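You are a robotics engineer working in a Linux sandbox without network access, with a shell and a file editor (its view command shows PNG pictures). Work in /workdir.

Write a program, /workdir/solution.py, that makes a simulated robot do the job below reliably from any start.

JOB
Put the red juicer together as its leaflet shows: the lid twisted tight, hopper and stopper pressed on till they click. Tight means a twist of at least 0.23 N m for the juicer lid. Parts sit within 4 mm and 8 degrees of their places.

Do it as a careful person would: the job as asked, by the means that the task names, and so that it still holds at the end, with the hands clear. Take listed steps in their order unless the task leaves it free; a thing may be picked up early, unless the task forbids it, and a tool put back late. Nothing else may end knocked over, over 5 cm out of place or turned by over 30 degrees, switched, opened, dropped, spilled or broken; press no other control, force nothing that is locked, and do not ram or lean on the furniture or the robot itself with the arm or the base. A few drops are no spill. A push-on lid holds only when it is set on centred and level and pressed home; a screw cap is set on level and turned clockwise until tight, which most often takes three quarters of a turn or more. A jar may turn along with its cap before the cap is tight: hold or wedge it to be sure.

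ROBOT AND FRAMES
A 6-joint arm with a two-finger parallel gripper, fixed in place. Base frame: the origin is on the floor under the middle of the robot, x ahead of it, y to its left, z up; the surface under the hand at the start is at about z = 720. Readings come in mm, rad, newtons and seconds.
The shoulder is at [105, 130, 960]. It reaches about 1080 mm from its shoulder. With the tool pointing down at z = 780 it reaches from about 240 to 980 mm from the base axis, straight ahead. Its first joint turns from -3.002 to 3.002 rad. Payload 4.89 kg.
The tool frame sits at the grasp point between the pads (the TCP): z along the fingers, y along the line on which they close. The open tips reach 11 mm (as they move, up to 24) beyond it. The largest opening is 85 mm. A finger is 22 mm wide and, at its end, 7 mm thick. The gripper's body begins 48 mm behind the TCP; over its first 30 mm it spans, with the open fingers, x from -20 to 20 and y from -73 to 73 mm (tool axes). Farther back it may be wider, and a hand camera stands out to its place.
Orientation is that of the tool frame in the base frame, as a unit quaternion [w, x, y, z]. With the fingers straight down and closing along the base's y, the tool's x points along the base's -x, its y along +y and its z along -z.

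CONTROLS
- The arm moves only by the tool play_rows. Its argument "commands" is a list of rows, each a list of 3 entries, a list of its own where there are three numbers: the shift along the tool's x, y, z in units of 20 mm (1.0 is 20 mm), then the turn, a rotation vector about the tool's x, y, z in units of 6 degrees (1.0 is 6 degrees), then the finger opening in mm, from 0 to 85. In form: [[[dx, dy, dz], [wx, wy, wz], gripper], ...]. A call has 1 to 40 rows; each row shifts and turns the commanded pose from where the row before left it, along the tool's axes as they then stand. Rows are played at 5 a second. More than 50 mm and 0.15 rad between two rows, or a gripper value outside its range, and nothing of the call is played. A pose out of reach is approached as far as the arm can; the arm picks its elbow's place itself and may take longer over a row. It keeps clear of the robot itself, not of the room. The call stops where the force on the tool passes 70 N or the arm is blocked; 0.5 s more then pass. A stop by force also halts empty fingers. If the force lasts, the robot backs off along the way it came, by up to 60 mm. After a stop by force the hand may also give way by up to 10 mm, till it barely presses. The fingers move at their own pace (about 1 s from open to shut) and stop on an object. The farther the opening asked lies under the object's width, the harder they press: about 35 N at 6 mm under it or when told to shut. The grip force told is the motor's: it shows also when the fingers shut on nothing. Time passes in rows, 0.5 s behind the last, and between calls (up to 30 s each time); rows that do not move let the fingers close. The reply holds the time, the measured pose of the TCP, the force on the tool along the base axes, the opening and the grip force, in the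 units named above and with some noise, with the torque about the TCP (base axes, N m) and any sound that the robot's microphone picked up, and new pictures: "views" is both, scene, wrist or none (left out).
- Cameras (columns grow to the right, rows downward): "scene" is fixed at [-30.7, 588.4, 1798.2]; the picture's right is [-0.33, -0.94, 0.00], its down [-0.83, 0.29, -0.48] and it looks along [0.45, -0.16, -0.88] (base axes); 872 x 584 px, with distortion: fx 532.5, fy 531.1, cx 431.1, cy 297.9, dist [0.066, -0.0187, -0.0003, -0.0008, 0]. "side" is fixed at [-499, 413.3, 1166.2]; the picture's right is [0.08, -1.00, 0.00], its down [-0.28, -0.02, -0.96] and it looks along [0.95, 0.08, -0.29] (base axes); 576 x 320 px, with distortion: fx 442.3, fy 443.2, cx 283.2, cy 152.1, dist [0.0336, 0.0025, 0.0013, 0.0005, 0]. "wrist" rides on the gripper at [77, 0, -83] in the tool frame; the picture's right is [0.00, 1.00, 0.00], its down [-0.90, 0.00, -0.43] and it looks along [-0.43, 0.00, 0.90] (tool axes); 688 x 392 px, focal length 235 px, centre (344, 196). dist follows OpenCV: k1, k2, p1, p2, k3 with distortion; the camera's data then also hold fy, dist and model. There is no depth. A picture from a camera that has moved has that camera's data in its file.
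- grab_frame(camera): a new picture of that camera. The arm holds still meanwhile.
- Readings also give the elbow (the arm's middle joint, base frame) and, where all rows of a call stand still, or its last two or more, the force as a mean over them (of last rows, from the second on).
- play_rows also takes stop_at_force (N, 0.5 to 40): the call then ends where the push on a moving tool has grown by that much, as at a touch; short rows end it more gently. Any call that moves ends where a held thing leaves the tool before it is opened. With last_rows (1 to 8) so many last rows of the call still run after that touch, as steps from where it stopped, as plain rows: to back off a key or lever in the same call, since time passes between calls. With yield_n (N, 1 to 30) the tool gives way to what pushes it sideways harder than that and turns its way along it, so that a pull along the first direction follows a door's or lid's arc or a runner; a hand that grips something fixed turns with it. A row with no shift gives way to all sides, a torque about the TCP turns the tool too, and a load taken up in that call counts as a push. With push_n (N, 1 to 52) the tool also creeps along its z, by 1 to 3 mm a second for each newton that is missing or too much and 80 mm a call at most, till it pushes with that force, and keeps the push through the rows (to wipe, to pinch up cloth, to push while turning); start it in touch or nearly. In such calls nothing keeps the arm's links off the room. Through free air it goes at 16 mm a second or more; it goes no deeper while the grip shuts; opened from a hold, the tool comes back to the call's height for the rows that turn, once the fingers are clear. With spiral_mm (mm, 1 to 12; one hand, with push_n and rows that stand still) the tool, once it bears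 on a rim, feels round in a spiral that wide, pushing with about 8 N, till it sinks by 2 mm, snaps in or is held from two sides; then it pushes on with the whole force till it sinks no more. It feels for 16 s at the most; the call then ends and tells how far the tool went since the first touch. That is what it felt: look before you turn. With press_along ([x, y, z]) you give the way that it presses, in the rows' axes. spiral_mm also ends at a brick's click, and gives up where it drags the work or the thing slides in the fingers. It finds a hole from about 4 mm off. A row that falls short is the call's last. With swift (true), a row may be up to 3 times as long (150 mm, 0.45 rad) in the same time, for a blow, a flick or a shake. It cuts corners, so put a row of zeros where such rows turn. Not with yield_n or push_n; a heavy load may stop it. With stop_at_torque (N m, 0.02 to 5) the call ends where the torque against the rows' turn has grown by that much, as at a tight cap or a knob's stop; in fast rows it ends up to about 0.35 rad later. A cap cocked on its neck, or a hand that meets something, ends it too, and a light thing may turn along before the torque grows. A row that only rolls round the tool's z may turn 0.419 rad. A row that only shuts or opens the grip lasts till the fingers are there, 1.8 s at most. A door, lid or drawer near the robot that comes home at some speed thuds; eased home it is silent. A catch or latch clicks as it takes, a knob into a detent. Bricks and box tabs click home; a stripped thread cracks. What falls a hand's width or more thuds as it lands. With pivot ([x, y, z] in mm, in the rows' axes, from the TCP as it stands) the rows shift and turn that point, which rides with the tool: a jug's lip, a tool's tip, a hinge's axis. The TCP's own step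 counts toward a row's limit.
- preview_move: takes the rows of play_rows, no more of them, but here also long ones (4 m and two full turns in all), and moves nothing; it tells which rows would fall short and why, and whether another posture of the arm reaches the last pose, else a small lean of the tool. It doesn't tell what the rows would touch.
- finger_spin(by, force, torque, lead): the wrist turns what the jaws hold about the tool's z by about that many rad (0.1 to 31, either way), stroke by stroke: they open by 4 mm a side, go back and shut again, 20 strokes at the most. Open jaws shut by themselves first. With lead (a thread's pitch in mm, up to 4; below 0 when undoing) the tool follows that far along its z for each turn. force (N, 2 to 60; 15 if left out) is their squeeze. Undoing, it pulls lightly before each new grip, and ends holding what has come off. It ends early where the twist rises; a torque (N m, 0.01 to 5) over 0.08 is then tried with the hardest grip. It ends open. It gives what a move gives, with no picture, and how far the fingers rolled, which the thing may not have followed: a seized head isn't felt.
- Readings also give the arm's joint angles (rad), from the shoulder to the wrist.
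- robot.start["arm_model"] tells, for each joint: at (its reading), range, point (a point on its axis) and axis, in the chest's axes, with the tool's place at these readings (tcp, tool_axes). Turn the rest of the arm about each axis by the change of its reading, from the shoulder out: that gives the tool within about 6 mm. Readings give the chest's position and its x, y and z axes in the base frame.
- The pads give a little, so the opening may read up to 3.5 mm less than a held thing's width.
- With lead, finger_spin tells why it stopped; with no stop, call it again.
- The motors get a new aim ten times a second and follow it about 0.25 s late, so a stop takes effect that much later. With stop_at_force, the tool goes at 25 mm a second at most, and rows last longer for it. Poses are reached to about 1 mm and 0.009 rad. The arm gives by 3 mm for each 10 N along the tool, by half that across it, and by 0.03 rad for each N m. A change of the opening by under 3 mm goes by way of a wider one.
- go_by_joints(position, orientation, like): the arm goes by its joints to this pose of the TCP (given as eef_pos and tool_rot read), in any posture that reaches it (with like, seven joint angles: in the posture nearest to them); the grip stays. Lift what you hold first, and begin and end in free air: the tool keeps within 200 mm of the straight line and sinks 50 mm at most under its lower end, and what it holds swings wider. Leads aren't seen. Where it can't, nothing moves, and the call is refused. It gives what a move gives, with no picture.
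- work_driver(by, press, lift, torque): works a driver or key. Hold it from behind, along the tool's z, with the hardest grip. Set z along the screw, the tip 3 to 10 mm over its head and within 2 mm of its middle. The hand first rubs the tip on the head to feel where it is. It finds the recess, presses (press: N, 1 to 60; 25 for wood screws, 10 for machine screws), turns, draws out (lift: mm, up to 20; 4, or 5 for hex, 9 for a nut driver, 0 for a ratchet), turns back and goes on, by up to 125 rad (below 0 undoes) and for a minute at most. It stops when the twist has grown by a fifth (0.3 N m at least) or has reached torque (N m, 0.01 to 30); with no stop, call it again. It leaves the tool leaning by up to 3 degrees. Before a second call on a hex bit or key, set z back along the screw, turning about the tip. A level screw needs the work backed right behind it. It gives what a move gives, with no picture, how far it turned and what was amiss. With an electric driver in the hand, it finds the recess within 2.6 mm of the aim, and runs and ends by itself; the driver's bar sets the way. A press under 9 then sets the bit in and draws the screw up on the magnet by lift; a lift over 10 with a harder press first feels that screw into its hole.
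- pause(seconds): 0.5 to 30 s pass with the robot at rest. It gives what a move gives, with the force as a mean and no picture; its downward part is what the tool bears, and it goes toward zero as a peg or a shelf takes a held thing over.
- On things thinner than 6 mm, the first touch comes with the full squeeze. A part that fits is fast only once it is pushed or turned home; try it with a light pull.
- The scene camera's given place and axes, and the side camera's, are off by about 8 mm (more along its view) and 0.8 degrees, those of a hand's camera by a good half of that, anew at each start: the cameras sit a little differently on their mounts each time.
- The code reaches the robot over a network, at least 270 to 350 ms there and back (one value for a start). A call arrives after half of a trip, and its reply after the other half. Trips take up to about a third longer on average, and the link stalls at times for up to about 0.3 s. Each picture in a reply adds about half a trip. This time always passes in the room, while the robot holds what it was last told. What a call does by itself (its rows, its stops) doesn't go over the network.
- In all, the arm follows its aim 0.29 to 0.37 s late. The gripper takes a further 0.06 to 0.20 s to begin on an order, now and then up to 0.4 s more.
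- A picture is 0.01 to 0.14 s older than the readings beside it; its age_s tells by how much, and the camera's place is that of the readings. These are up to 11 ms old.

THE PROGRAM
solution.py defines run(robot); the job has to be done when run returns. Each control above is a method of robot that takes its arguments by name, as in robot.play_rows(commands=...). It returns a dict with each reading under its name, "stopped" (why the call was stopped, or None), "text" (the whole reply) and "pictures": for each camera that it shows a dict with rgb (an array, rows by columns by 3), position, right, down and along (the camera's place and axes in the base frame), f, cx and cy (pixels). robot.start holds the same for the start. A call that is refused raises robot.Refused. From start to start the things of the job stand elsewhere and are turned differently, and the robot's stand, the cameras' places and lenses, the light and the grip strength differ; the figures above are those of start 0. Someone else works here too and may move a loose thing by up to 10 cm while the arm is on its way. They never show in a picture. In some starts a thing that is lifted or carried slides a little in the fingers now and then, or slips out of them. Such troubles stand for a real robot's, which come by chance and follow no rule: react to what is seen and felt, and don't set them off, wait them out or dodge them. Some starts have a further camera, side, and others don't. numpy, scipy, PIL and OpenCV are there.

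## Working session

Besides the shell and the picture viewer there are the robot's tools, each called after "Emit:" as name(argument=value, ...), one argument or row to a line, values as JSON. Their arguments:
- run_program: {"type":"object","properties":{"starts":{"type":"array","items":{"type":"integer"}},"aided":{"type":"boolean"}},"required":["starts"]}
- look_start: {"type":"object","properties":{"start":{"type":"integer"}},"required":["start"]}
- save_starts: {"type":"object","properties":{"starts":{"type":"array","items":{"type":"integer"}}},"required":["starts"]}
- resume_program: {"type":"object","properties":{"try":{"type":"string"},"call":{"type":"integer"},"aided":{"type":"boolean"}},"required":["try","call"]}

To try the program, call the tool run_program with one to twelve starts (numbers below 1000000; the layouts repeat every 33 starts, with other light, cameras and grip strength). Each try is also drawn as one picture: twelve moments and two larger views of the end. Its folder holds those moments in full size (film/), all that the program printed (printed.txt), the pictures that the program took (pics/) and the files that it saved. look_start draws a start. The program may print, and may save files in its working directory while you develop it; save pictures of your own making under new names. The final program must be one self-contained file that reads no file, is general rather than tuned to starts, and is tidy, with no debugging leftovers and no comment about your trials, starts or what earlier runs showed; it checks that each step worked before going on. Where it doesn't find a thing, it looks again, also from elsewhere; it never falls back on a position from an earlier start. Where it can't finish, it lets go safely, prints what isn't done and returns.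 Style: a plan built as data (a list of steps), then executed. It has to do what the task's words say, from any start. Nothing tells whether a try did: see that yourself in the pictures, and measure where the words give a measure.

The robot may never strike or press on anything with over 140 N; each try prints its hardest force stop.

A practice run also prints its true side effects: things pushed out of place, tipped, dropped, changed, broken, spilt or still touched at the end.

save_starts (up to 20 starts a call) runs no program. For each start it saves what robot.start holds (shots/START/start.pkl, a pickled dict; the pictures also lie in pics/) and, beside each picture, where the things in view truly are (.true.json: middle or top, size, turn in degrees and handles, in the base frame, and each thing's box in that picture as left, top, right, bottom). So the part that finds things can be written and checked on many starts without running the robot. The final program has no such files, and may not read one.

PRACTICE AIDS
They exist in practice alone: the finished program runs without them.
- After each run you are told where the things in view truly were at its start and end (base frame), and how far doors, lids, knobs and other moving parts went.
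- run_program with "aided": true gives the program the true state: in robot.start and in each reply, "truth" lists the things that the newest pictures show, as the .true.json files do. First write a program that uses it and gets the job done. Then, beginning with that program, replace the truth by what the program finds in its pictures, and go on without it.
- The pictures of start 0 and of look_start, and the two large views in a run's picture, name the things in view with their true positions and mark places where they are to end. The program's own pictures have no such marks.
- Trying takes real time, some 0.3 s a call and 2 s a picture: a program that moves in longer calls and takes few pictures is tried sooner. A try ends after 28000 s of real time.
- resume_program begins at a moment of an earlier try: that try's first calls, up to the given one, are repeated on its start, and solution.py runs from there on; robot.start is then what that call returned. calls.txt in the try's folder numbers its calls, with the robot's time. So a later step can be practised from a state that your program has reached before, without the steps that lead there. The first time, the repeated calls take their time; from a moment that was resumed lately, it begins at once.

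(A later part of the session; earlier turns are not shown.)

```bash
cd /workdir && cat src/b_sight.py src/c_find.py
```

```text
# ---------------------------------------------------------------- pictures

LENS = np.array([77.0, 0.0, -83.0])                                          # in the tool frame
LENS_AXES = np.array([[0, -0.9028, -0.4301], [1, 0, 0], [0, -0.4301, 0.9028]])  # right, down, along


def edge_tensor(rgb, grain=0.0, shadows=0.0):
    """Products xx, xy, yy of the colour gradients, in units of a faint edge that stands out from the grain.

    Slopes that are wider than `shadows` pixels are left out.
    """
    image = rgb.astype(np.float32)
    image = 13 * np.sqrt(image + 6) - 7 * np.sqrt(259 - image)
    if shadows:
        image = 1.3 * (image - cv2.GaussianBlur(image, (0, 0), shadows))
    gx, gy = cv2.Scharr(image, -1, 1, 0, scale=1 / 32), cv2.Scharr(image, -1, 0, 1, scale=1 / 32)
    mean = np.full((1, 3), 1 / 3 / (1.5 + 1.5 * grain) ** 2, np.float32)
    return cv2.merge([cv2.transform(product, mean) for product in (gx * gx, gx * gy, gy * gy)])


def sample(image, pixels):
    pixels = pixels.astype(np.float32)
    return cv2.remap(image, pixels[..., 0], pixels[..., 1], cv2.INTER_LINEAR, borderMode=cv2.BORDER_REPLICATE)


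class View:
    """A picture of the hand camera. `mount` is the camera's pose on the tool, shared by all views."""

    def __init__(self, picture, position, opening, mount):
        axes = np.array([picture["right"], picture["down"], picture["along"]], float).T
        self.tool = pose(position, Rotation.from_matrix(axes @ LENS_AXES.T).as_matrix())
        self.rgb, self.opening, self.mount = picture["rgb"], opening, mount
        self.focal = picture["f"]
        self.centre = np.array([picture["cx"], picture["cy"]]) - 0.5
        self.size = np.array(self.rgb.shape[1::-1])
        self.grain = 1.5 * np.sqrt(np.percentile(edge_tensor(self.rgb)[::3, ::3, ::2].sum(axis=-1), 35))
        self.tensor = edge_tensor(self.rgb, self.grain)
        self.burnt = cv2.erode(np.uint8(cv2.blur(self.rgb, (3, 3)).min(axis=-1) > 248), np.ones((3, 3)))
        self.free = self.mask()

    @property
    def camera(self):
        return self.tool @ self.mount

    def pixels(self, local):
        return local[..., :2] / np.maximum(local[..., 2:], 1) * self.focal + self.centre

    def project(self, points):
        return self.pixels(carry(inverse(self.camera), points))

    def laid_flat(self, image, plane, size):
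        """An image of this view as it falls on a plane, which is given as a map from (column, row, 1)."""
        into = (inverse(self.camera) @ plane)[:3]
        lens = np.array([[self.focal, 0, self.centre[0]], [0, self.focal, self.centre[1]], [0, 0, 1]])
        flat = cv2.warpPerspective(image, lens @ into, size, flags=cv2.INTER_LINEAR | cv2.WARP_INVERSE_MAP,
                                   borderMode=cv2.BORDER_REPLICATE)
        flat[into[2, 1] * np.arange(size[1])[:, None] + into[2, 2] < -into[2, 0] * np.arange(size[0])] = 0
        return flat

    def mask(self):
        """The pixels that show neither the hand nor the picture's border."""
        mask = np.pad(np.ones(self.size[::-1] - 8, np.uint8), 4)
        for corners in hand_pieces(self.opening)[:-3]:
            pixels = self.pixels(carry(inverse(self.mount), corners.reshape(-1, 3)))
            hull = cv2.convexHull(np.clip(pixels + 0.5, -5000, 5000).astype(np.int32))
            cv2.fillConvexPoly(mask, hull, 0)
            cv2.polylines(mask, [hull], True, 0, 6)
        return mask

    def shows(self, points):
        """Which points lie in the picture and not behind the hand."""
        columns, rows = np.clip(self.project(points) + 0.5, 0, self.size - 1).astype(int).T
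        return self.free[rows, columns] > 0

    def visible(self, shape, frame, samples, others):
        """Those of a shape's samples that the picture can show."""
        eye = self.camera[:3, 3]
        samples = samples[self.shows(carry(frame, samples[:, :3]))]
        for other, place in [(shape, frame), *others]:
            back = inverse(place)
            samples = samples[~other.hides(carry(back @ frame, samples[:, :3]), carry(back, eye), other is shape)]
        return samples

    def edges(self, shape, frame, others):
        return self.visible(shape, frame, shape.outline(carry(inverse(frame), self.camera[:3, 3])), others)

    def match(self, edges, frame, spread):
        """Look across each edge sample for the picture's edges, within about `spread` pixels.

        Gives the samples in the camera's frame, the change of their pixel offset per mm that they
        move, the offsets to the edges found and how clear those are (0 to 1).
        """
        into = inverse(self.camera) @ frame
        local = carry(into, edges[:, :3])
        pixels = self.pixels(local)
        along = unit(self.pixels(local + 0.2 * edges[:, 3:] @ into[:3, :3].T) - pixels)
        nx, ny = -along[:, 1:], along[:, :1]
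        stride = max(0.7, spread / 5)
        count = int(2.5 * spread / stride) + 2
        steps = np.arange(-count, count + 1) * stride
        xx, xy, yy = np.moveaxis(sample(self.tensor, pixels[:, None] + steps[:, None] * np.c_[nx, ny][:, None]), -1, 0)
        across = np.maximum(xx * nx * nx + 2 * xy * nx * ny + yy * ny * ny, 0)
        size = np.sqrt(across)
        before, peak, after = size[:, :-2], size[:, 1:-1], size[:, 2:]
        offsets = steps[1:-1] + stride * np.clip((after - before) / (2 * (2 * peak - before - after) + 1e-6), -1, 1)
        aligned = (across / (xx + yy + 1e-3))[:, 1:-1] ** 4
        weights = ((peak > before) & (peak >= after)) * aligned * peak ** 2 / (peak ** 2 + 1.5)
        weights = weights * np.exp(-0.5 * (offsets / spread) ** 2)
        pull = weights ** 2 * np.sqrt(np.minimum(peak, 8))
        offset = np.sum(pull * offsets, axis=1) / (pull.sum(axis=1) + 1e-9)
        depth = np.maximum(local[:, 2:], 1)
        slope = np.c_[nx, ny, -(nx * local[:, :1] + ny * local[:, 1:2]) / depth] * self.focal / depth
        return local, slope, offset, weights.max(axis=1)


# ---------------------------------------------------------------- fitting a shape to pictures

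LOOSE = (30, 30, 30, 30, 30, 30)


def fit(shape, frame, views, others=(), start=8.0, slack=LOOSE, slack_axes=None, calibrate=False):
    """Move a shape till its edges lie on those of the pictures; gives its pose and the match (0 to 1).

    `start` is how many pixels it may be off. `slack` tells how far it is likely to shift along (mm)
    and turn about (degrees) the base's axes, or `slack_axes`. With `calibrate`, the camera's mount
    is corrected as well.
    """
    first = frame
    axes = np.eye(3) if slack_axes is None else slack_axes
    prior = 1 / np.square(np.r_[slack[:3], np.radians(slack[3:]), [8] * 3, [0.012] * 3])
    free = 12 if calibrate else 6
    moved = np.zeros(12)
    spreads = np.r_[np.geomspace(max(start, 1.0), 0.9, 3 + int(3 * np.log2(max(start, 1.0)))), 0.8, 0.8]
    for index, spread in enumerate(spreads):
        if index % 4 == 0:
            edges = [view.edges(shape, frame, others) for view in views]
        pivot = carry(frame, shape.middle)
        matrix, vector = np.diag(prior), -prior * moved
        for view, seen in zip(views, edges):
            if len(seen) < 5:
                continue
            local, slope, offset, weight = view.match(seen, frame, spread)
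            world = slope @ view.camera[:3, :3].T
            lever = carry(frame, seen[:, :3]) - pivot
            rows = np.hstack([world @ axes, np.cross(lever, world) @ axes, -slope, -np.cross(local, slope)])
            weight = weight / (4 + spread ** 2)
            matrix += rows.T @ (rows * weight[:, None])
            vector += rows.T @ (offset * weight)
        step = np.zeros(12)
        step[:free] = np.linalg.solve(matrix[:free, :free], vector[:free])
        moved += step
        frame = shift(*(pivot + axes @ step[:3])) @ pose(axes=spin(axes @ step[3:6])) @ shift(*-pivot) @ frame
        if calibrate:
            views[0].mount[:] = views[0].mount @ pose(step[6:9], spin(step[9:]))
    if not shape.repeats:  # its turn about its own axis can't be seen, and stays as it was
        frame[:3, :3] = swing(first[:3, 2], frame[:3, 2]) @ first[:3, :3]
    return frame, agreement(shape, frame, views, others)


def agreement(shape, frame, views, others=()):
    """The share of a shape's edges that the pictures show where they should be; one direction alone counts little.

    Of a white thing, few edges are expected where the picture is burnt out.
    """
    found, expected = 0.0, min(15.0, 0.1 * len(shape.edges))
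    for view in views:
        seen = view.edges(shape, frame, others)
        if len(seen) >= 5:
            local, slope, _, weight = view.match(seen, frame, 0.9)
            due = 1 - 0.85 * (shape.paint[0] == "white") * sample(view.burnt, view.pixels(local)[None])[0]
            normals = unit(slope[:, :2])
            shown, whole = (np.linalg.det(normals.T @ (normals * share[:, None]) + 0.2 * np.eye(2))
                            for share in (weight, due))
            found += due.sum() * np.sqrt(shown / whole)
            expected += due.sum()
    return found / expected


# ---------------------------------------------------------------- finding things

COLOURS = {  # ranges of hue (degrees), saturation and brightness
    "red": ((-14, 16), (0.45, 2), (0.1, 2)),
    "orange": ((17, 58), (0.6, 2), (0.3, 2)),
    "amber": ((22, 52), (0.57, 2), (0.25, 2)),
    "dark": ((-999, 999), (-1, 0.7), (-1, 0.36)),
    "grey": ((-999, 999), (-1, 0.4), (-1, 0.85)),
    "clear": ((-999, 999), (-1, 0.45), (0.27, 2)),
    "white": ((-999, 999), (-1, 0.33), (0.3, 2)),
    "print": ((-999, 999), (-1, 0.33), (0.6, 2)),
}


def has_colour(rgb, colour, pale=0.0):
    """How well each pixel fits a colour, from 0 to 1; it may be less saturated by `pale`."""
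    hsv = cv2.cvtColor(rgb.astype(np.float32) / 255, cv2.COLOR_RGB2HSV)
    hsv[..., 0] = (hsv[..., 0] + 180) % 360 - 180
    hsv[..., 1] *= 1 + 10 * np.maximum(hsv[..., 2] - 0.92, 0)  # bright light bleaches
    low, high = np.array(COLOURS[colour], np.float32).T
    low[1] -= pale
    return np.clip(0.5 + np.minimum(hsv - low, high - hsv) / np.float32([8, 0.14, 0.12]), 0, 1).min(axis=-1)


def colour_share(shape, frame, paint, views, others=()):
    """The share of a shape's painted points that show their colour; those seen at a slant count less."""
    (colour, points), found, expected = paint, 0.05, 0.1
    for view in views:
        shown = view.visible(shape, frame, points, others)[:, :3]
        if len(shown):
            toward = unit(carry(inverse(frame), view.camera[:3, 3]) - shown)
            weights = 0.05 + np.clip(shape.distance(shown + 6 * toward) / 6, 0, 1) ** 2
            found += has_colour(sample(view.rgb, view.project(carry(frame, shown))[None]), colour, 0.05)[0] @ weights
            expected += weights.sum()
    return found / expected


def likeness(shape, frame, views, others=()):
    """How well the pictures show a shape at a pose, by edges and colour: over 0.4 or so if it is there."""
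    return agreement(shape, frame, views, others) * min(1.0, 0.3 + 1.2 * colour_share(shape, frame, shape.paint,
                                                                                      views, others))


class Sweep:
    """What the pictures show on level planes over a patch of the table, for shapes up to `rise` above it."""

    CELL, LAYER = 2.0, 8.0
    DEPTH, BORDER = 19, 60  # how many layers and cells a shape may reach

    def __init__(self, views, middle, half, rise=0.0):
        self.views, self.colours = views, {}
        self.corner = middle @ shift(-half[0], -half[1])
        self.size = (int(rise / self.LAYER) + 1, *(int(2 * side / self.CELL) for side in half[::-1]))
        pictures = [cv2.GaussianBlur(view.rgb, (3, 3), 0.6) for view in views]
        self.edges = self.volume(pictures, self.doubled, 2)

    @staticmethod
    def doubled(picture, view):
        """The direction of a picture's edges as a doubled angle, whatever their contrast."""
        xx, xy, yy = cv2.split(edge_tensor(picture, view.grain, shadows=4))
        return np.array([xx - yy, 2 * xy]) / (cv2.dilate(xx + yy, np.ones((5, 5))) + 1.5)

    def volume(self, images, feature, count):
        """A feature of the views' images on all planes, as a mean over the views that show each cell."""
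        lifts, height, width = self.size
        volume = np.zeros((count, lifts + self.DEPTH, height + 2 * self.BORDER, width + 2 * self.BORDER), np.float32)
        for index in range(volume.shape[1]):
            plane = self.corner @ shift(z=index * self.LAYER) @ np.diag([self.CELL, self.CELL, 0, 1])[:, [0, 1, 3]]
            sums, weights = np.zeros((count, height, width), np.float32), np.float32(0.3)
            for view, image in zip(self.views, images):
                shown = view.laid_flat(view.free, plane, (width, height))
                if shown.any():
                    sums += shown * feature(view.laid_flat(image, plane, (width, height)), view)
                    weights = weights + shown
            for part, inner in zip(sums / weights, volume[:, index, self.BORDER:-self.BORDER, self.BORDER:]):
                inner[:, :width] = cv2.GaussianBlur(part, (0, 0), 1.2)
        return volume

    def colour(self, name):
        if name not in self.colours:
            images = [has_colour(view.rgb, name) for view in self.views]
            self.colours = {name: self.volume(images, lambda image, view: image, 1)[0]}
        return self.colours[name]

    def gather(self, volume, points, weights):
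        """For each cell, the weighted sum of a volume at points round it."""
        steps = np.rint(points[:, ::-1] / (self.LAYER, self.CELL, self.CELL)).astype(int)
        steps = np.clip(steps + (0, self.BORDER, self.BORDER), 0, np.subtract(volume.shape, self.size))
        steps, index = np.unique(steps, axis=0, return_inverse=True)
        total = np.zeros(self.size, np.float32)
        for step, weight in zip(steps, np.bincount(index.ravel(), weights).astype(np.float32)):
            if abs(weight) > 0.1:
                total += weight * volume[tuple(map(slice, step, step + self.size))]
        return total

    def template(self, shape, rest, samples):
        """Samples of a resting shape, with the share of views from above that show each."""
        back = inverse(rest)
        eyes = [(170 * np.cos(t), 170 * np.sin(t), 380) for t in np.arange(6) * np.pi / 3]
        weights = np.mean([~shape.hides(samples[:, :3], carry(back, eye), True) for eye in eyes], axis=0)
        return carry(rest, samples[:, :3]), samples[:, 3:] @ rest[:3, :3].T, weights

    def guesses(self, shape, rest):
        """The poses at which a shape that rests in this way fits, the best first."""
        rest = shift(*-carry(rest, shape.middle)[:2]) @ rest
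        points, along, weights = self.template(shape, rest, shape.outline(carry(inverse(rest), (1, 1, 900))))
        weights = weights * (np.abs(along[:, 2]) < 0.6)
        painted, _, shown = self.template(shape, rest, shape.paint[1])
        upright = abs(rest[2, 2]) > 0.99
        yaws = np.arange(0, (shape.repeats or 1) if upright else 360, 12 if upright else 18)
        maps = np.zeros((len(yaws), *self.size), np.float32)
        for yaw, scores in zip(yaws, maps):
            doubled = 2 * (np.arctan2(along[:, 1], along[:, 0]) + np.radians(yaw + 90))
            edges = sum(self.gather(volume, carry(turn("z", yaw), points), weights * part)
                        for volume, part in zip(self.edges, (np.cos(doubled), np.sin(doubled))))
            colour = self.gather(self.colour(shape.paint[0]), carry(turn("z", yaw), painted), shown)
            scores[:] = edges / weights.sum() * (0.15 + (colour + 0.01) / (shown.sum() + 0.02))
        tops = maximum_filter(maps, (len(yaws) if upright else 5, 3, 15, 15), mode=["wrap"] + 3 * ["nearest"])
        peaks = (maps == tops) & (maps > 0)
        for index, lift, row, column in np.argwhere(peaks)[np.argsort(-maps[peaks])][:300]:
            place = shift(column * self.CELL, row * self.CELL, lift * self.LAYER)
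            yield self.corner @ place @ turn("z", yaws[index]) @ rest


def apart(shape, frame, others):
    """Whether a shape would lie neither within one of the others, nor round it, nor through it."""
    middle, skin = carry(frame, shape.middle), carry(frame, shape.skin)
    return all(length((middle - carry(place, other.middle))[:2]) > 0.6 * max(shape.radius, min(other.radius, 64))
               and np.mean(other.distance(carry(inverse(place), skin)) < 0) < 0.07 for other, place in others
               if length(middle - carry(place, other.middle)) < shape.reach + other.reach)


def lodged(shape, frame, others):
    """Whether a shape would rest on the others or in them, neither floating nor sunk into their walls."""
    skin = carry(frame, shape.skin[::2])
    gaps = np.min([0 * skin[:, 0] + 99, *(other.distance(carry(inverse(place), skin)) for other, place in others)], 0)
    return gaps.min() < 8 and np.mean(gaps < -6) < 0.05


def best_views(views, shape, frame, count=4):
    """The views that show most of a shape, from nearest."""
    points = carry(frame, shape.edges[::3, :3])
    worth = [view.shows(points).mean() ** 2 / length(view.camera[:3, 3] - frame[:3, 3]) for view in views]
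    return [views[index] for index in np.argsort(worth)[::-1][:count] if worth[index] > 0]


def search(shape, sweep, possible, others=(), count=3, rests=None, start=7.0):
    """The `possible` pose that suits a shape best, with its likeness. Guesses may be off by `start` mm."""
    found = [(None, 0.0)]

    def guesses():
        for rest in rests or shape.rests():
            ranked = (guess for guess in sweep.guesses(shape, rest) if possible(shape, guess, others))
            yield from ((guess, start) for guess in islice(ranked, count if abs(rest[2, 2]) > 0.99 else 2 * count))
        dice = np.random.default_rng(0)
        for frame, score in count * found[:5]:  # near misses are shaken up
            if score > 0.12:
                jolt = pose(shape.middle + dice.normal(0, 0.15 * shape.reach, 3), spin(dice.normal(0, 0.2, 3)))
                yield frame @ jolt @ shift(*-shape.middle), max(start, 0.25 * shape.reach)

    for guess, error in guesses():
        views = best_views(sweep.views, shape, guess)
        near = [(other, place) for other, place in others if length(place[:2, 3] - guess[:2, 3]) < 300]
        if views:
            pixels = error * views[0].focal / length(views[0].camera[:3, 3] - guess[:3, 3])
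            frame = fit(shape, guess, views, near, pixels, slack=(9, 9, 6, 12, 12, 15))[0]
            if possible(shape, frame, near):
                found.append((frame, likeness(shape, frame, views, near) * (1.0 if frame[2, 2] > 0.95 else 0.88)))
                found.sort(key=lambda entry: -entry[1])
        if found[0][1] > 0.5:
            break
    return found[0]
```

```bash
cd /workdir && cat src/e_room.py src/f_grips.py
```

```text
# ---------------------------------------------------------------- what stands where

class Room:
    """The table, the things on it, and the leaflet and wall behind the juicer."""

    def __init__(self):
        self.board = 720.0 + BOARD
        self.bench = None   # a pose under the juicer, with x along the board and y toward the wall
        self.places = {}
        self.lost = None    # a part that is being looked for

    def others(self, name, within=330.0):
        """Shapes and poses of the known things that stand near this one."""
        here = self.places[name][:3, 3]
        return [(SHAPES[other], place) for other, place in self.places.items()
                if other != name and length(place[:2, 3] - here[:2]) < within]

    def ground(self, points):
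        """The height of the board under each point, or beside it that of the table."""
        along, behind, _ = np.moveaxis(carry(inverse(self.bench), points), -1, 0)
        return self.board - BOARD * ((np.abs(along + 10) > 493) | (np.abs(behind + 35) > 170))

    def backdrop(self, points):
        """The distance of each point from the leaflet and the wall."""
        along, behind, up = np.moveaxis(carry(inverse(self.bench), points), -1, 0)
        return np.minimum(np.max([0.89 * (170 + 0.5 * up - behind), along + 90, up - 275], axis=0), 330 - behind)

    def round(self, point, but=None):
        """The things that stand round a point, and the height of the highest above the board."""
        things = [(SHAPES[name], place) for name, place in self.places.items()
                  if name != but and length(place[:2, 3] - point[:2]) < SHAPES[name].radius + 90]
        return things, max([0, *(carry(place, shape.skin)[:, 2].max() - self.board for shape, place in things)])

    def clearance(self, points, skip=(), floor=None, enough=40.0):
        """The distance of each point from the nearest obstacle, up to `enough`."""
        gaps = np.minimum(points[..., 2] - (self.board if floor is None else floor), enough)
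        if self.bench is not None:
            gaps = np.minimum(gaps, self.backdrop(points))
        if self.lost:  # it may have lodged on top of the juicer
            reach, top = SHAPES[self.lost].reach, self.board + self.round(self.bench[:3, 3], but=self.lost)[1]
            beside = length(points[..., :2] - self.bench[:2, 3]) - 64 - reach
            gaps = np.minimum(gaps, np.maximum(beside, points[..., 2] - top - 1.5 * reach).clip(3))
        for name, place in self.places.items():
            shape = SHAPES[name]
            if name not in skip:
                near = length(points - carry(place, shape.middle)) < shape.reach + enough
                if near.any():
                    gaps[near] = np.minimum(gaps[near], shape.distance(carry(inverse(place), points[near])))
        return gaps


def spread_out(tools, points):
    """Points of the tool frame as they lie at each of several tool poses."""
    return points @ np.swapaxes(tools[:, :3, :3], 1, 2) + tools[:, None, :3, 3]


class Pilot:
    """Takes the hand, and what it carries, about the room without touching anything."""

    def __init__(self, arm, room):
        self.arm, self.room, self.kinematics = arm, room, arm.kinematics
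        self.load = np.zeros((0, 3))

    def room_for(self, tools, body, **options):
        """The least gap between the room and the hand or wrist at each tool pose."""
        hand = self.room.clearance(spread_out(tools, body), **options).min(axis=1)
        wrist = self.room.clearance(self.kinematics.balls(tools), enough=100).min(axis=1) - Kinematics.GIRTH
        return np.minimum(hand, wrist)

    def raised(self, tool, height):
        """The pose lifted to a height, and drawn in as far as the arm needs for that."""
        position, roll = tool[:3, 3].copy(), self.kinematics.roll(tool)
        position[2] = max(position[2], height)
        for _ in range(30):
            lifted = self.kinematics.tool(position, tool[:3, 2], roll)
            if self.kinematics.margin(lifted) > 0 or length(position[:2]) < 600:
                break
            position[:2] -= 10 * unit(position[:2])
        return lifted

    def trace(self, corners):
        """Poses along a way with these corners; a last leg downward is taken slowly."""
        legs = [(a, b) for a, b in zip(corners, corners[1:]) if not np.allclose(a, b, atol=0.01)]
        poses = [tool for a, b in legs for tool in self.kinematics.between(a, b)]
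        if len(poses) > 1 and poses[-2][2, 3] > poses[-1][2, 3] + 15:
            poses[-1:] = self.kinematics.between(poses[-2], poses[-1], step=14)
        return poses or corners[-1:]

    def spare(self, corners, body):
        """How much more room than it should have a way leaves; minus infinity if it can't be taken."""
        tools = np.array([corners[0], *self.trace(corners)])
        tools = np.concatenate([tools[[0, -1]], tools[1:-1], (tools[1:] + tools[:-1]) / 2])
        gaps, margins = self.room_for(tools, body), self.kinematics.margin(tools)
        if margins.min() < min(margins[0], 0) - 5 or gaps.min() < min(2, gaps[:2].min() - 2):
            return -np.inf
        wanted = np.min([gaps[end] - 2 + 0.3 * length(tools[:, :2, 3] - tools[end, :2, 3]) for end in (0, 1)], axis=0)
        return np.min(gaps - np.minimum(wanted, 26))

    def sagged(self, corners, body):
        """A raised way, let down wherever there is room, so that what slips out doesn't fall far."""
        start, first, last, end = corners
        tools = np.array([first, *self.kinematics.between(first, last, step=30)])
        heights, sinking = tools[:, 2, 3].copy(), np.ones(len(tools), bool)
        while sinking.any():
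            lower = tools[sinking]
            lower[:, 2, 3] = heights[sinking] - 12
            sinking[sinking] = ((lower[:, 2, 3] > min(start[2, 3], end[2, 3])) & (self.room_for(lower, body) > 26)
                                & (self.kinematics.margin(lower) > 0))
            heights[sinking] -= 12
        heights[[0, -1]] = np.maximum(heights[[0, -1]], (start[2, 3], end[2, 3]))
        apart = length(tools[:, None, :2, 3] - tools[None, :, :2, 3])
        heights = np.max(heights - 1.5 * apart, axis=1)
        tools[:, 2, 3] = np.minimum(np.maximum.accumulate(heights), np.maximum.accumulate(heights[::-1])[::-1])
        return [start, *tools, end]

    def route(self, start, end):
        """The lowest clear way between two poses."""
        body = np.vstack([hand_skin(self.arm.opening)[::2], self.load[::2]])
        best, most = None, -np.inf
        for height in [0, *np.arange(min(start[2, 3], end[2, 3]) + 30, self.room.board + 520, 35)]:
            corners = [start, self.raised(start, height), self.raised(end, height), end] if height else [start, end]
            if (spare := self.spare(corners, body)) > most:
                best, most = corners, spare
            if most >= 0:
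                break
        if best is None:
            raise Trouble("there is no clear way for the hand")
        if len(self.load) and len(best) > 2 and self.spare(low := self.sagged(best, body), body) > min(most, 0) - 8:
            best = low
        return self.trace(best)

    def travel(self, target, look=False):
        if not self.arm.follow(self.route(self.arm.aim, target), look=look):
            raise Trouble(f"the arm was stopped on its way ({self.arm.stopped})")
        return self.arm.view

    def viewpoint(self, point, distance, wanted=None, unlike=(), above=0.0, shows=None):
        """A pose to see a point from, with the hand at least so far `above` the board.

        The camera looks along `wanted` if it can, from elsewhere than in the views `unlike`, and
        past whatever might hide the thing that it `shows`.
        """
        outward = unit(np.append(point[:2] - self.kinematics.foot[:2], 0))
        tools = np.array([self.kinematics.tool(point, np.sin(lean) * outward - np.cos(lean) * UP, roll)
                          for lean in np.radians([-20, -10, 0, 12, 24, 36, 48]) for roll in range(-150, 151, 15)])
        cameras = tools @ self.arm.mount
        tools = np.tile(tools, (5, 1, 1, 1))
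        for farther, group in zip((0, 35, 70, 120, 190), tools):
            group[:, :3, 3] += point - (distance + farther) * cameras[:, :3, 2] - cameras[:, :3, 3]
        tools[..., 2, 3] = np.maximum(tools[..., 2, 3], self.room.board + above)
        tools = tools[self.kinematics.margin(tools) > 6]
        cameras = tools @ self.arm.mount
        sights = cameras[:, :3, 2]
        costs = 0.06 * np.abs(self.kinematics.roll(tools) - self.kinematics.roll(self.arm.aim))
        costs += 0.15 * angle(tools[:, :3, 2], -UP) + 0.2 * length(cameras[:, :3, 3] - point)
        costs += 0.8 * np.maximum(angle(sights, -UP) - 28, 0) if wanted is None else angle(sights, wanted)
        for view in unlike:
            costs += 1.5 * np.maximum(38 - angle(sights, point - view.camera[:3, 3]), 0)
        if shows:
            top = carry(self.room.places[shows], SHAPES[shows].edges[:, :3])
            top = top[top[:, 2] >= np.percentile(top[:, 2], 60) - 1]
            top = top[::len(top) // 10 + 1, None]
            rays = top + np.arange(5, 150, 5)[:, None] * unit(cameras[:, None, None, :3, 3] - top)
            blocked = self.room.clearance(rays, skip=(shows,), floor=-np.inf, enough=3).min(axis=-1) < 1.5
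            costs += 80 * blocked.mean(axis=1)
        body = np.vstack([hand_skin(self.arm.opening)[::2], self.load[::2]])
        for batch in np.array_split(np.argsort(costs), len(costs) // 20 + 1):
            clear = batch[self.room_for(tools[batch], body) > 22]
            if len(clear):
                return tools[clear[0]]
        raise Trouble("a place can't be looked at")

    def look_at(self, point, distance, wanted=None, **options):
        return self.travel(self.viewpoint(np.array(point, float), distance, wanted, **options), look=True)


# ---------------------------------------------------------------- grips

@dataclass
class Grip:
    """A way to hold a part, which can be repeated every `every` degrees round the part's axis."""

    frame: np.ndarray   # the tool's pose on the part
    width: float        # of the part between the pads
    opening: float      # of the fingers as they come
    release: float      # and as they go
    cost: float
    every: int = 15
    gap: float = 0.8    # that the hand must keep from other things


def grips(point, width, bite, pitches=(0, 15, 30, 45, 60, 75, 90), facing=np.eye(4), play=9.0, release=10.0,
          cost=0.0, every=15):
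    """Grips with the pads `bite` mm past a point. They close along y and point down, or are turned by `facing`."""
    level = shift(*point) @ facing @ turn("y", 180)
    flips = (0, 180) if point[0] or point[1] else (0,)
    return [Grip(level @ turn("y", pitch) @ turn("z", flip) @ shift(z=bite - tip_reach(width)), width,
                 width + 2 * play, width + release, cost + 0.12 * abs(pitch), every)
            for pitch in sorted({*pitches, *(-p for p in pitches)}) for flip in flips]


def box_grips(height, bite, wall):
    """Grips across a box of 84 by 58 mm, and pinches of its short and long walls."""
    return (grips((0, 0, height), 58, bite, play=10, every=180)
            + grips((42 - wall / 2, 0, height), wall, bite, facing=turn("z", 90), cost=4, every=180)
            + grips((0, 29 - wall / 2, height), wall, bite, cost=4, every=180))


APPROACH = 48.0                           # from how far back the fingers come
FROM_FOOT = (75, 90, 105, 120, 135, 150)  # pitches for a part that has to be turned over first
GRIPS = {
    "pulp cup": box_grips(77, 11, 2.5) + grips((0, 0, 16), 58, 11, FROM_FOOT, play=10, cost=6, every=180),
    "juice jug": box_grips(77, 11, 2.5) + grips((0, 0, 16), 58, 11, FROM_FOOT, play=10, cost=6, every=180),
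    "froth sieve": box_grips(19, 3.5, 7.5) + grips((0, 0, 5), 50, 4, FROM_FOOT, cost=6, every=180),
    "bowl": grips((0, 57.5, 57), 4, 11) + grips((85, 0, 9), 20, 9, FROM_FOOT, cost=9, every=360),
    "hub seal": grips((0, 0, 9), 37.4, 3.5, (0, 8, 20, 40, 60), play=7, release=2.6),
    "wiper frame": grips((0, 50.9, 49), 6, 3.5),
    "strainer": grips((0, 47.5, 69), 13.5, 4.5) + grips((0, 34.5, 9), 4, 9, FROM_FOOT, cost=6),
    "auger": (grips((0, 0, 60), 26, 7, (0, 10)) + grips((0, 0, 62), 26, 5, (20, 30, 45, 60, 75), cost=1)
              + grips((0, 0, 28), 57, 10, (45, 60, *FROM_FOOT), cost=20)),
    "lid": grips((0, 0, 70), 46, 12) + grips((0, 62.5, 11), 3, 10, FROM_FOOT, cost=9),
    "hopper": (grips((0, 43, 38), 4, 9, (0, 20, 40, 60), facing=turn("x", -45))
               + grips((0, 0, 8), 54, 8, FROM_FOOT, cost=6)),
    "pusher": (grips((0, 0, 76), 26, 10) + grips((0, 0, 34), 36, 9, (45, 60, *FROM_FOOT), cost=12)
               + grips((0, 0, 13), 36, 7, FROM_FOOT, play=7, cost=16)),
    "stopper": (grips((0, 0, 19), 18.6, 5, (0, 12, 24, 36, 48, 60, 75), play=7, release=8)
                + grips((0, 0, 14), 18.6, 5, FROM_FOOT, play=7, cost=6)),
}


def awkward(usual):
    """Shallow and slanting grips in between the usual ones, for a part that none of those can reach."""
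    return [replace(grip, frame=grip.frame @ pads @ turn("xy", (slant, pitch)) @ shift(z=-1.5) @ inverse(pads),
                    opening=grip.width + 11, every=6 if grip.every < 90 else grip.every, cost=grip.cost + abs(slant),
                    gap=-1.0 if slant else grip.gap)
            for grip in usual for pads in [shift(z=tip_reach(grip.width) - 6)]
            for pitch in (-5, 0, 5) for slant in ((0, -12, 12) if grip.width < 30 else (0,))]


@dataclass
class Seat:
    """Where a part is to go."""

    frame: np.ndarray
    entry: float = 0.0   # how far above that it first meets what takes it
    drop: float = 0.0    # how far above that the fingers have to let go
    repeats: int = 0     # every how many degrees the part may be turned there; 0 if at will
    keyed: bool = False  # whether it has to be turned till it finds a hexagonal shaft


class Chooser:
    """Chooses the grip that suits both where a part lies and where it goes."""

    def __init__(self, room, kinematics):
        self.room, self.kinematics = room, kinematics

    def costs(self, tools, hand, name, rise, least_gap=Grip.gap):
        """What speaks against each tool pose and the way to it; infinite where it can't be taken."""
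        costs = np.full(len(tools), np.inf)
        backed = tools @ shift(z=-APPROACH)
        margin = np.min([self.kinematics.margin(poses) for poses in (tools, backed, shift(z=rise) @ tools)], axis=0)
        points = spread_out(tools, hand)
        usable = (margin > 0) & np.all(points[..., 2] > self.room.ground(points) + 2, axis=1)
        if usable.any():
            poses = np.concatenate([tools[usable], (tools + backed)[usable] / 2, backed[usable]])
            gaps = self.room.clearance(spread_out(poses, hand), skip=(name,), floor=-np.inf, enough=16).min(axis=1)
            arm = self.room.clearance(self.kinematics.balls(poses), enough=80).min(axis=1) - Kinematics.GIRTH
            gap = np.minimum(gaps, arm - 4).reshape(3, -1).min(axis=0)
            costs[usable] = np.where(gap > least_gap, 24 / np.maximum(gap, 1.5) - 1.5 - np.minimum(gap, 0), np.inf)
        roll = np.abs(self.kinematics.roll(tools))
        return costs + 0.2 * np.maximum(35 - margin, 0) + 0.01 * roll + 0.03 * angle(tools[:, :3, 2], -UP)

    def placings(self, name, grip, frames, seat):
        """For each of the tool's poses on a part, the cost of setting it down so, and the drop that this needs."""
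        hand = np.vstack([hand_skin(grip.width), hand_skin(grip.release)])
        costs, drops = np.full(len(frames), np.inf), np.zeros(len(frames))
        for drop in seat.drop + np.array([0, 2, 4, 6, 9, 12, 16, 21, 26, 32]):
            left = np.isinf(costs)
            if not left.any() or drop > max(seat.entry - 2, seat.drop):
                break
            tools = shift(z=drop) @ seat.frame @ frames[left]
            costs[left] = 0.5 * self.costs(tools, hand, name, seat.entry + 16 - drop) + 0.4 * drop
            drops[left] = drop
        return costs, drops

    def turned(self, name, grip, on_part, seat):
        """The seat, turned and with a drop to suit the way that a part is held; None if there is none."""
        if not SHAPES[name].repeats and angle(seat.frame[:3, 2], UP) > 5:  # rolled so that the hand is on top
            seat = replace(seat, frame=seat.frame @ turn("z", heading(-seat.frame[2, :3]) - heading(on_part[:3, 2])))
        yaws = np.arange(0, 360, seat.repeats or 15)
        spins = np.array([inverse(seat.frame) @ about(seat.frame, yaw) for yaw in yaws])
        costs, drops = self.placings(name, grip, spins @ on_part, seat)
        costs += 5 * (seat.frame @ spins)[:, :2, 2] @ unit(seat.frame[:2, 3])  # a lying part's top toward the robot
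        best = np.argmin(costs + 0.01 * np.minimum(yaws, 360 - yaws))
        if np.isfinite(costs[best]):
            return costs[best], replace(seat, frame=seat.frame @ spins[best], drop=drops[best])
        return np.inf, None

    def choose(self, name, seat, avoid=(), among=None):
        """The best grip, the tool's pose on the part, and the seat to suit; None if there is none."""
        shape, place = SHAPES[name], self.room.places[name]
        best, lowest = None, np.inf
        for grip in sorted(among or GRIPS[name], key=lambda grip: grip.cost):
            if grip.cost >= lowest:
                break
            frames = np.array([turn("z", yaw) @ grip.frame for yaw in range(0, 360, grip.every)])
            picks = grip.cost + self.costs(place @ frames, hand_skin(grip.opening), name, 40, grip.gap)
            for tool in avoid:
                picks += 8 * (np.abs(place @ frames - tool)[:, :3, :3].max(axis=(1, 2)) < 0.4)
            for index in np.argsort(picks)[:None if shape.repeats else 1]:
                if picks[index] < lowest:
                    cost, suited = self.turned(name, grip, frames[index], seat)
                    if picks[index] + cost < lowest:
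                        best, lowest = (grip, frames[index], suited), picks[index] + cost
        return best
```

```bash
cd /workdir && cat src/g_eyes.py; cat dbg.py; grep -rn "arm.reply\|\.reply\|twist" dbg.py
```

```text
# ---------------------------------------------------------------- looking

SURE = 0.36   # the likeness from which a thing counts as seen
PLAIN = 0.45  # and from which no other pose is tried
SURVEYS = [(320, 4, 2), (250, 6, 3)]  # the distance, columns and rows of views over the table, coarse and fine
LEANS = (0, 20, 40, 60, 85, 110, 135, 160, 180)  # that are tried for a part which has fallen onto other things


def levelled(shape, frame):
    """The pose stood exactly upright, about the shape's middle."""
    middle = carry(frame, shape.middle)
    return pose(middle, swing(frame[:3, 2], UP) @ frame[:3, :3]) @ shift(*-shape.middle)


def evidence(shape, frame, match, views, others):
    """How many more of a shape's edges the views show than chance would, with a little credit for standing upright."""
    return (match - 0.25 + 0.03 * frame[2, 2]) * sum(len(view.edges(shape, frame, others)) for view in views)


class Eyes:
    """Keeps the room's list of what stands where true, with the hand camera."""

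    def __init__(self, pilot):
        self.pilot, self.arm, self.room = pilot, pilot.arm, pilot.room

    def find_base(self):
        """Find the juicer's base, and measure on it how the camera sits on the hand."""
        shape, views = SHAPES["base"], [self.arm.view or self.arm.look()]
        for azimuth, distance in ((20, 560), (45, 600), (-10, 560), (30, 700), (65, 560), (-35, 560), (5, 700)):
            position = carry(turn("z", azimuth), (distance, 0, self.room.board + 400))
            views.append(self.pilot.travel(self.pilot.kinematics.tool(position, -UP, 0), look=True))
            sweep = Sweep(views, shift(560, 200, self.room.board), (420, 680))
            frame, score = search(shape, sweep, apart, rests=[np.eye(4)], start=12)
            if score > 0.25 and len(views) > 2 and self.calibrate(frame, views):
                return
        raise Trouble("the juicer's base is nowhere to be seen")

    def calibrate(self, guess, views):
        shape, room = SHAPES["base"], self.room
        outward = unit(np.append(guess[:2, 3], 0))
        yaw = heading(guess[:3, 0]) + 180 * (guess[:3, 1] @ outward < 0)
        room.bench = room.places["base"] = shift(*guess[:2, 3], room.board) @ turn("z", yaw)
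        sights = [(0.15, -0.5, 270), (0.05, 0, 330), (0.8, 0, 250), (0.15, 0.5, 270), (-0.4, 0.3, 240)]
        views = views + [self.pilot.look_at(carry(room.bench, (0, 0, 90)), distance,
                                            out * outward + side * np.cross(UP, outward) - UP)
                         for out, side, distance in sights]
        frame, score = fit(shape, room.bench, views, (), 14, (30, 30, 0.5, 0.01, 0.01, 10), calibrate=True)
        if score < 0.45:
            self.arm.mount[:], room.bench, room.places = pose(LENS, LENS_AXES), None, {}
            return False
        room.bench = frame
        room.places["base"] = max((frame, about(frame, 180)),
                                  key=lambda turned: colour_share(shape, turned, ("print", LABELS), views[-5:]))
        return True

    def known(self, but=None):
        return [(SHAPES[name], place) for name, place in self.room.places.items() if name != but]

    def possible(self, shape, frame, others):
        return apart(shape, frame, others) and self.room.backdrop(carry(frame, shape.skin[::4])).min() > -20

    def survey(self, names, distance, columns, rows):
        """Look over the whole table for the things named, then closely at each one in doubt."""
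        base, views = self.room.bench, []
        for row, behind in enumerate(np.linspace(-170, 110, rows)):
            for along in np.linspace(-430, 430, columns)[::(-1) ** row]:
                views.append(self.pilot.look_at(carry(base, (along, behind, 0)), distance, -UP, above=230))
        sweep = Sweep(views, base @ shift(0, -40, -BOARD / 2), (630, 340))
        doubtful = {}
        for name in names:
            frame, score = search(SHAPES[name], sweep, self.possible, self.known(), rests=[np.eye(4)])
            if score > PLAIN:
                self.room.places[name] = frame
            else:
                doubtful[name] = score
        for name in sorted(doubtful, key=doubtful.get, reverse=True):
            shape, ruled_out = SHAPES[name], []
            for _ in range(3):
                frame, _ = search(shape, sweep, self.possible, self.known() + ruled_out, count=5)
                if frame is None or self.search_round(name, carry(frame, shape.middle), 200, hint=frame):
                    break
                ruled_out.append((SHAPES["stopper"], shift(*carry(frame, shape.middle) - SHAPES["stopper"].middle)))

    def two_views(self, name, point, distance, unlike=()):
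        """Views of a point, with the hand too high to meet a thing that may lie anywhere round it."""
        above = max(130, self.room.round(point, but=name)[1] + SHAPES[name].height + 50)
        first = self.pilot.look_at(point, distance, unlike=unlike, above=above)
        return [first, self.pilot.look_at(point, distance, unlike=[*unlike, first], above=above)]

    def search_round(self, name, point, distance, views=None, hint=None, least=SURE):
        """Search the table round a point, in the given views or in new ones; gives whether the thing was found."""
        shape, others = SHAPES[name], self.known(but=name)
        views = views or self.two_views(name, point, distance)
        sweep = Sweep(views, shift(*point[:2], self.room.board - BOARD / 2), [0.85 * distance] * 2, 0.3 * shape.reach)
        frame, score = search(shape, sweep, self.possible, others, count=5)
        if hint is not None:
            hint = fit(shape, hint, views, others, 6)[0]
            if (hinted := likeness(shape, hint, views, others)) > score and self.possible(shape, hint, others):
                frame, score = hint, hinted
        if score > least:
            self.room.places[name] = frame
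        return score > least

    def search_aloft(self, name, point, views=()):
        """Search on and in the things that stand round a point."""
        shape, floor = SHAPES[name], self.room.board
        others, top = self.room.round(point, but=name)
        if others:
            views = [*views, *self.two_views(name, np.append(point[:2], floor + 0.8 * top), 230, views)]
            rests = [shape.grounded(turn("y", lean) @ turn("z", roll)) for lean in LEANS
                     for roll in range(0, shape.repeats if shape.repeats and lean % 180 else 1, 60)]
            sweep = Sweep(views, shift(*point[:2], floor), [80 + shape.radius] * 2, rise=top + 4)
            frame, score = search(shape, sweep, lodged, others, 2, rests, start=5 + 0.15 * shape.reach)
            if score > SURE:
                self.room.places[name] = frame

    def measure(self, name, views, start=6.0, twins=True):
        """Fit a thing anew to these views; gives its likeness. It counts as upright unless they show otherwise."""
        shape, others = SHAPES[name], self.room.others(name)
        frame, score = fit(shape, self.room.places[name], views, others, start)
        if twins:
            guesses = [frame @ shift(*shape.middle) @ twin @ shift(*-shape.middle) for twin in shape.twins]
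            frame, score = max([(frame, score), *(fit(shape, guess, views, others, start) for guess in guesses)],
                               key=lambda found: evidence(shape, *found, views, others))
        if angle(frame[:3, 2], UP) < 14:
            level, level_score = fit(shape, levelled(shape, frame), views, others, 2, (9, 9, 9, 0.02, 0.02, 9))
            frame = level if level_score > 0.94 * score else frame
        score = likeness(shape, frame, views, others)
        if score > SURE:
            self.room.places[name] = frame
        return score

    def follow_up(self, name, views):
        """Correct the place of a standing thing that may have slid a little."""
        shape, place, others = SHAPES[name], self.room.places[name], self.room.others(name)
        frame, score = fit(shape, place, views, others, 6, (5, 5, 0.05, 0.02, 0.02, 3))
        if score > max(0.3, agreement(shape, place, views, others)):
            self.room.places[name] = frame

    def inspect(self, name):
        """Two close views of the place where a thing is thought to be."""
        shape = SHAPES[name]
        middle, self.arm.opening = carry(self.room.places[name], shape.middle), 85.0
        first = self.pilot.look_at(middle, 130 + shape.reach, shows=name)
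        return [first, self.pilot.look_at(middle, 130 + shape.reach, unlike=[first], shows=name)]

    def confirm(self, name):
        """Close views that show a thing at its place or just beside it; if there are none, the place is forgotten."""
        for _ in range(4 * (name in self.room.places)):
            views = self.inspect(name)
            score = self.measure(name, views)
            point = carry(self.room.places[name], SHAPES[name].middle)
            if score > PLAIN or not self.search_round(name, point, 180, views, least=max(SURE, score + 0.06)):
                if score > SURE:
                    return views
                break
        self.room.places.pop(name, None)
        return None

    def searches(self, name, point):
        """Ever wider searches for a thing that has gone from a point or has fallen there."""
        if point is not None:
            views = self.two_views(name, point, 310)
            yield self.search_round(name, point, 310, views)
            yield self.search_aloft(name, point, views)
        yield self.survey([name], *SURVEYS[0])
        yield self.search_aloft(name, self.room.bench[:3, 3])
        yield self.survey([name], *SURVEYS[1])

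    def locate(self, name, point=None):
        """Find a thing where it was last seen, near there or anywhere; gives close views of it."""
        if name in self.room.places:
            point = carry(self.room.places[name], SHAPES[name].middle)
            if views := self.confirm(name):
                return views
        self.room.lost = name
        for _ in self.searches(name, point):
            if self.confirm(name):
                self.room.lost = None
                views = self.inspect(name)
                self.measure(name, views)
                return views
        raise Trouble(f"the {name} is nowhere to be seen")
import pickle,time,os,traceback,builtins
LOG=open('log.txt','w');SHOTS=[];VIEWS={};SPY=[None]
def log(*a): builtins.print(*a,file=LOG,flush=True)
def print(*a): log('!!!',*a);builtins.print(f'#{SPY[0].n}',' '.join(map(str,a))[:70])
def desc(T): return 'None' if T is None else f"{T[0,3]:.1f},{T[1,3]:.1f},{T[2,3]:.1f} y{heading(T[:3,0]):.0f} t{angle(T[:3,2],UP):.1f}"
def rel(A,B):
    D=inverse(A)@B;return f"{np.round(D[:3,3],1).tolist()} r{np.round(Rotation.from_matrix(D[:3,:3]).as_rotvec(degrees=True),1).tolist()}".replace(' ','')
class Spy:
    def __init__(s,robot): s.r=robot;s.Refused=robot.Refused;s.start=robot.start;s.n=0
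    def __getattr__(s,k):
        def f(**a):
            r=getattr(s.r,k)(**a);s.n+=1
            extra=[l.split('; the comm')[0].replace('the force on the tool changed by as much as was asked','FORCE') for l in r['text'].split('\n') if l.split(':')[0] not in ('t','eef_pos','tool_rot','wrist_force','torque','gripper_width','grasp_force','joint angles','elbow','chest position','chest axes',"joints allow a turn about the tool's z of",'mean force') and 'pics/' not in l and l.strip()]
            o=' '.join(f'{x[:4]}{y}' for x,y in a.items() if x not in('commands','views','press_along'))
            log(f"  #{s.n} {k[:4]}{len(a.get('commands',[]))}{'P' if r['pictures'] else ''} {o} "+f"{r.get('eef_pos')}F{r.get('wrist_force')}{'T'+str(r['torque']) if length(np.array(r['torque']))>.12 else ''}".replace(' ','')+f" w{r.get('gripper_width')}",*extra)
            if 'leant' in r['text'] or 'blocked' in r['text'].split('stopped')[-1]: builtins.print(f'#{s.n} LEANT/BLOCKED')
            if length(np.array(r['wrist_force']))>22: builtins.print(f'#{s.n} FORCE',r['wrist_force'])
            return r
        return f
def shot(tag,views,name,frame,room):
    for v in views:
        if id(v) not in VIEWS: VIEWS[id(v)]=(v,)
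        SHOTS.append((f'{tag}#{v.n}',v.n,name,frame.copy(),[(k,p.copy()) for k,p in room.places.items() if k!=name]))
def wrap(cls,name,after=None,before=None):
    old=getattr(cls,name)
    def f(self,*a,**k):
        if before: before(self,*a,**k)
        r=old(self,*a,**k)
        if after: after(self,r,*a,**k)
        return r
    setattr(cls,name,f)
ALL={};VF=open('views.pkl','wb');import resource
def _v(s,r,*a,**k):
    s.n=SPY[0].n;pickle.dump((s.n,(cv2.imencode('.png',s.rgb)[1],s.tool,s.opening)),VF);VF.flush()
wrap(View,'__init__',_v)
def shot(tag,views,name,frame,room):
    for v in views: SHOTS.append((tag,v.n,name,frame.copy(),[(k,p.copy()) for k,p in room.places.items() if k!=name]))
def _m(s,r,name,views,start=6,twins=1): name in s.room.places and log('measure',name,desc(s.room.places[name]),round(r,2));shot('m',views[-2 if len(views)==2 else -1:],name,s.room.places[name],s.room)
wrap(Eyes,'measure',_m)
wrap(Eyes,'calibrate',lambda s,r,f,v:log('calibrate',r,desc(f),desc(s.room.places.get('base')),rel(pose(LENS,LENS_AXES),s.arm.mount)))
wrap(Eyes,'survey',lambda s,r,names,*a:log('survey',a,'; '.join(f'{n} {desc(s.room.places.get(n))}' for n in names)))
wrap(Eyes,'search_round',lambda s,r,name,p,d,v=None,hint=None,least=0:log('search_round',name,np.round(p),d,r,desc(s.room.places.get(name))))
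wrap(Eyes,'search_aloft',lambda s,r,name,p,v=():log('search_aloft',name,np.round(p),name in s.room.places,desc(s.room.places.get(name))))
def _r(s,r): log('inhand',rel(inverse(s.on_part),s.held),'at',desc(s.arm.tool@s.held),round(agreement(SHAPES[s.name],s.arm.tool@s.held,[s.arm.view],s.eyes.known()),2));shot('hand',[s.arm.view],s.name,s.arm.tool@s.held,s.room)
wrap(Hand,'remeasure',_r)
def _p(s,name,grip,on_part,views): s.on_part=on_part;log('pick',name,f'w{grip.width} pitch{angle(on_part[:3,2],-UP):.0f} roll{s.arm.kinematics.roll(s.room.places[name]@on_part):.0f}')
wrap(Hand,'pick',None,_p)
wrap(Hand,'expect',None,lambda s,name,v:shot('exp',[v],name,s.room.places[name],s.room))
wrap(Hand,'lower',lambda s,r,seat:log('lowered',rel(seat.frame,s.arm.tool@s.held)),lambda s,seat:log('lower',desc(seat.frame),'drop',seat.drop))
wrap(Fitter,'carry_out',None,lambda s,st:log('=====',st.part))
wrap(Fitter,'set_aside',None,lambda s,n,v:print('aside',n))
wrap(Fitter,'aim_at_spout',lambda s,r:log('spout',desc(s.room.places['bowl']),heading(s.room.places['bowl'][:3,0])))
def _s(s,r,st):
    S=SHAPES[st.part];e=inverse(s.seat(st).frame)@s.room.places[st.part];o=carry(e,S.middle)-S.middle
    if length(o)<40: log('SITS',st.part,r,np.round(o,1),'tilt',round(float(angle(e[:3,2],UP)),1),'yaw',round(heading(e[:3,0]),1),'click',s.arm.clicked)
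wrap(Fitter,'sits',_s)
FIT=[None]
wrap(Fitter,'__init__',lambda s,r,robot:FIT.__setitem__(0,s))
_run=run
def run(robot):
    SPY[0]=Spy(robot)
    try: _run(SPY[0])
    except BaseException: log(traceback.format_exc());builtins.print('CRASH',traceback.format_exc()[-300:])
    log('MEM',resource.getrusage(0).ru_maxrss//1024,'CPU',round(time.process_time()))
    pickle.dump((SHOTS,ALL,FIT[0].arm.mount,FIT[0].room.places),open('shots.pkl','wb'))
```

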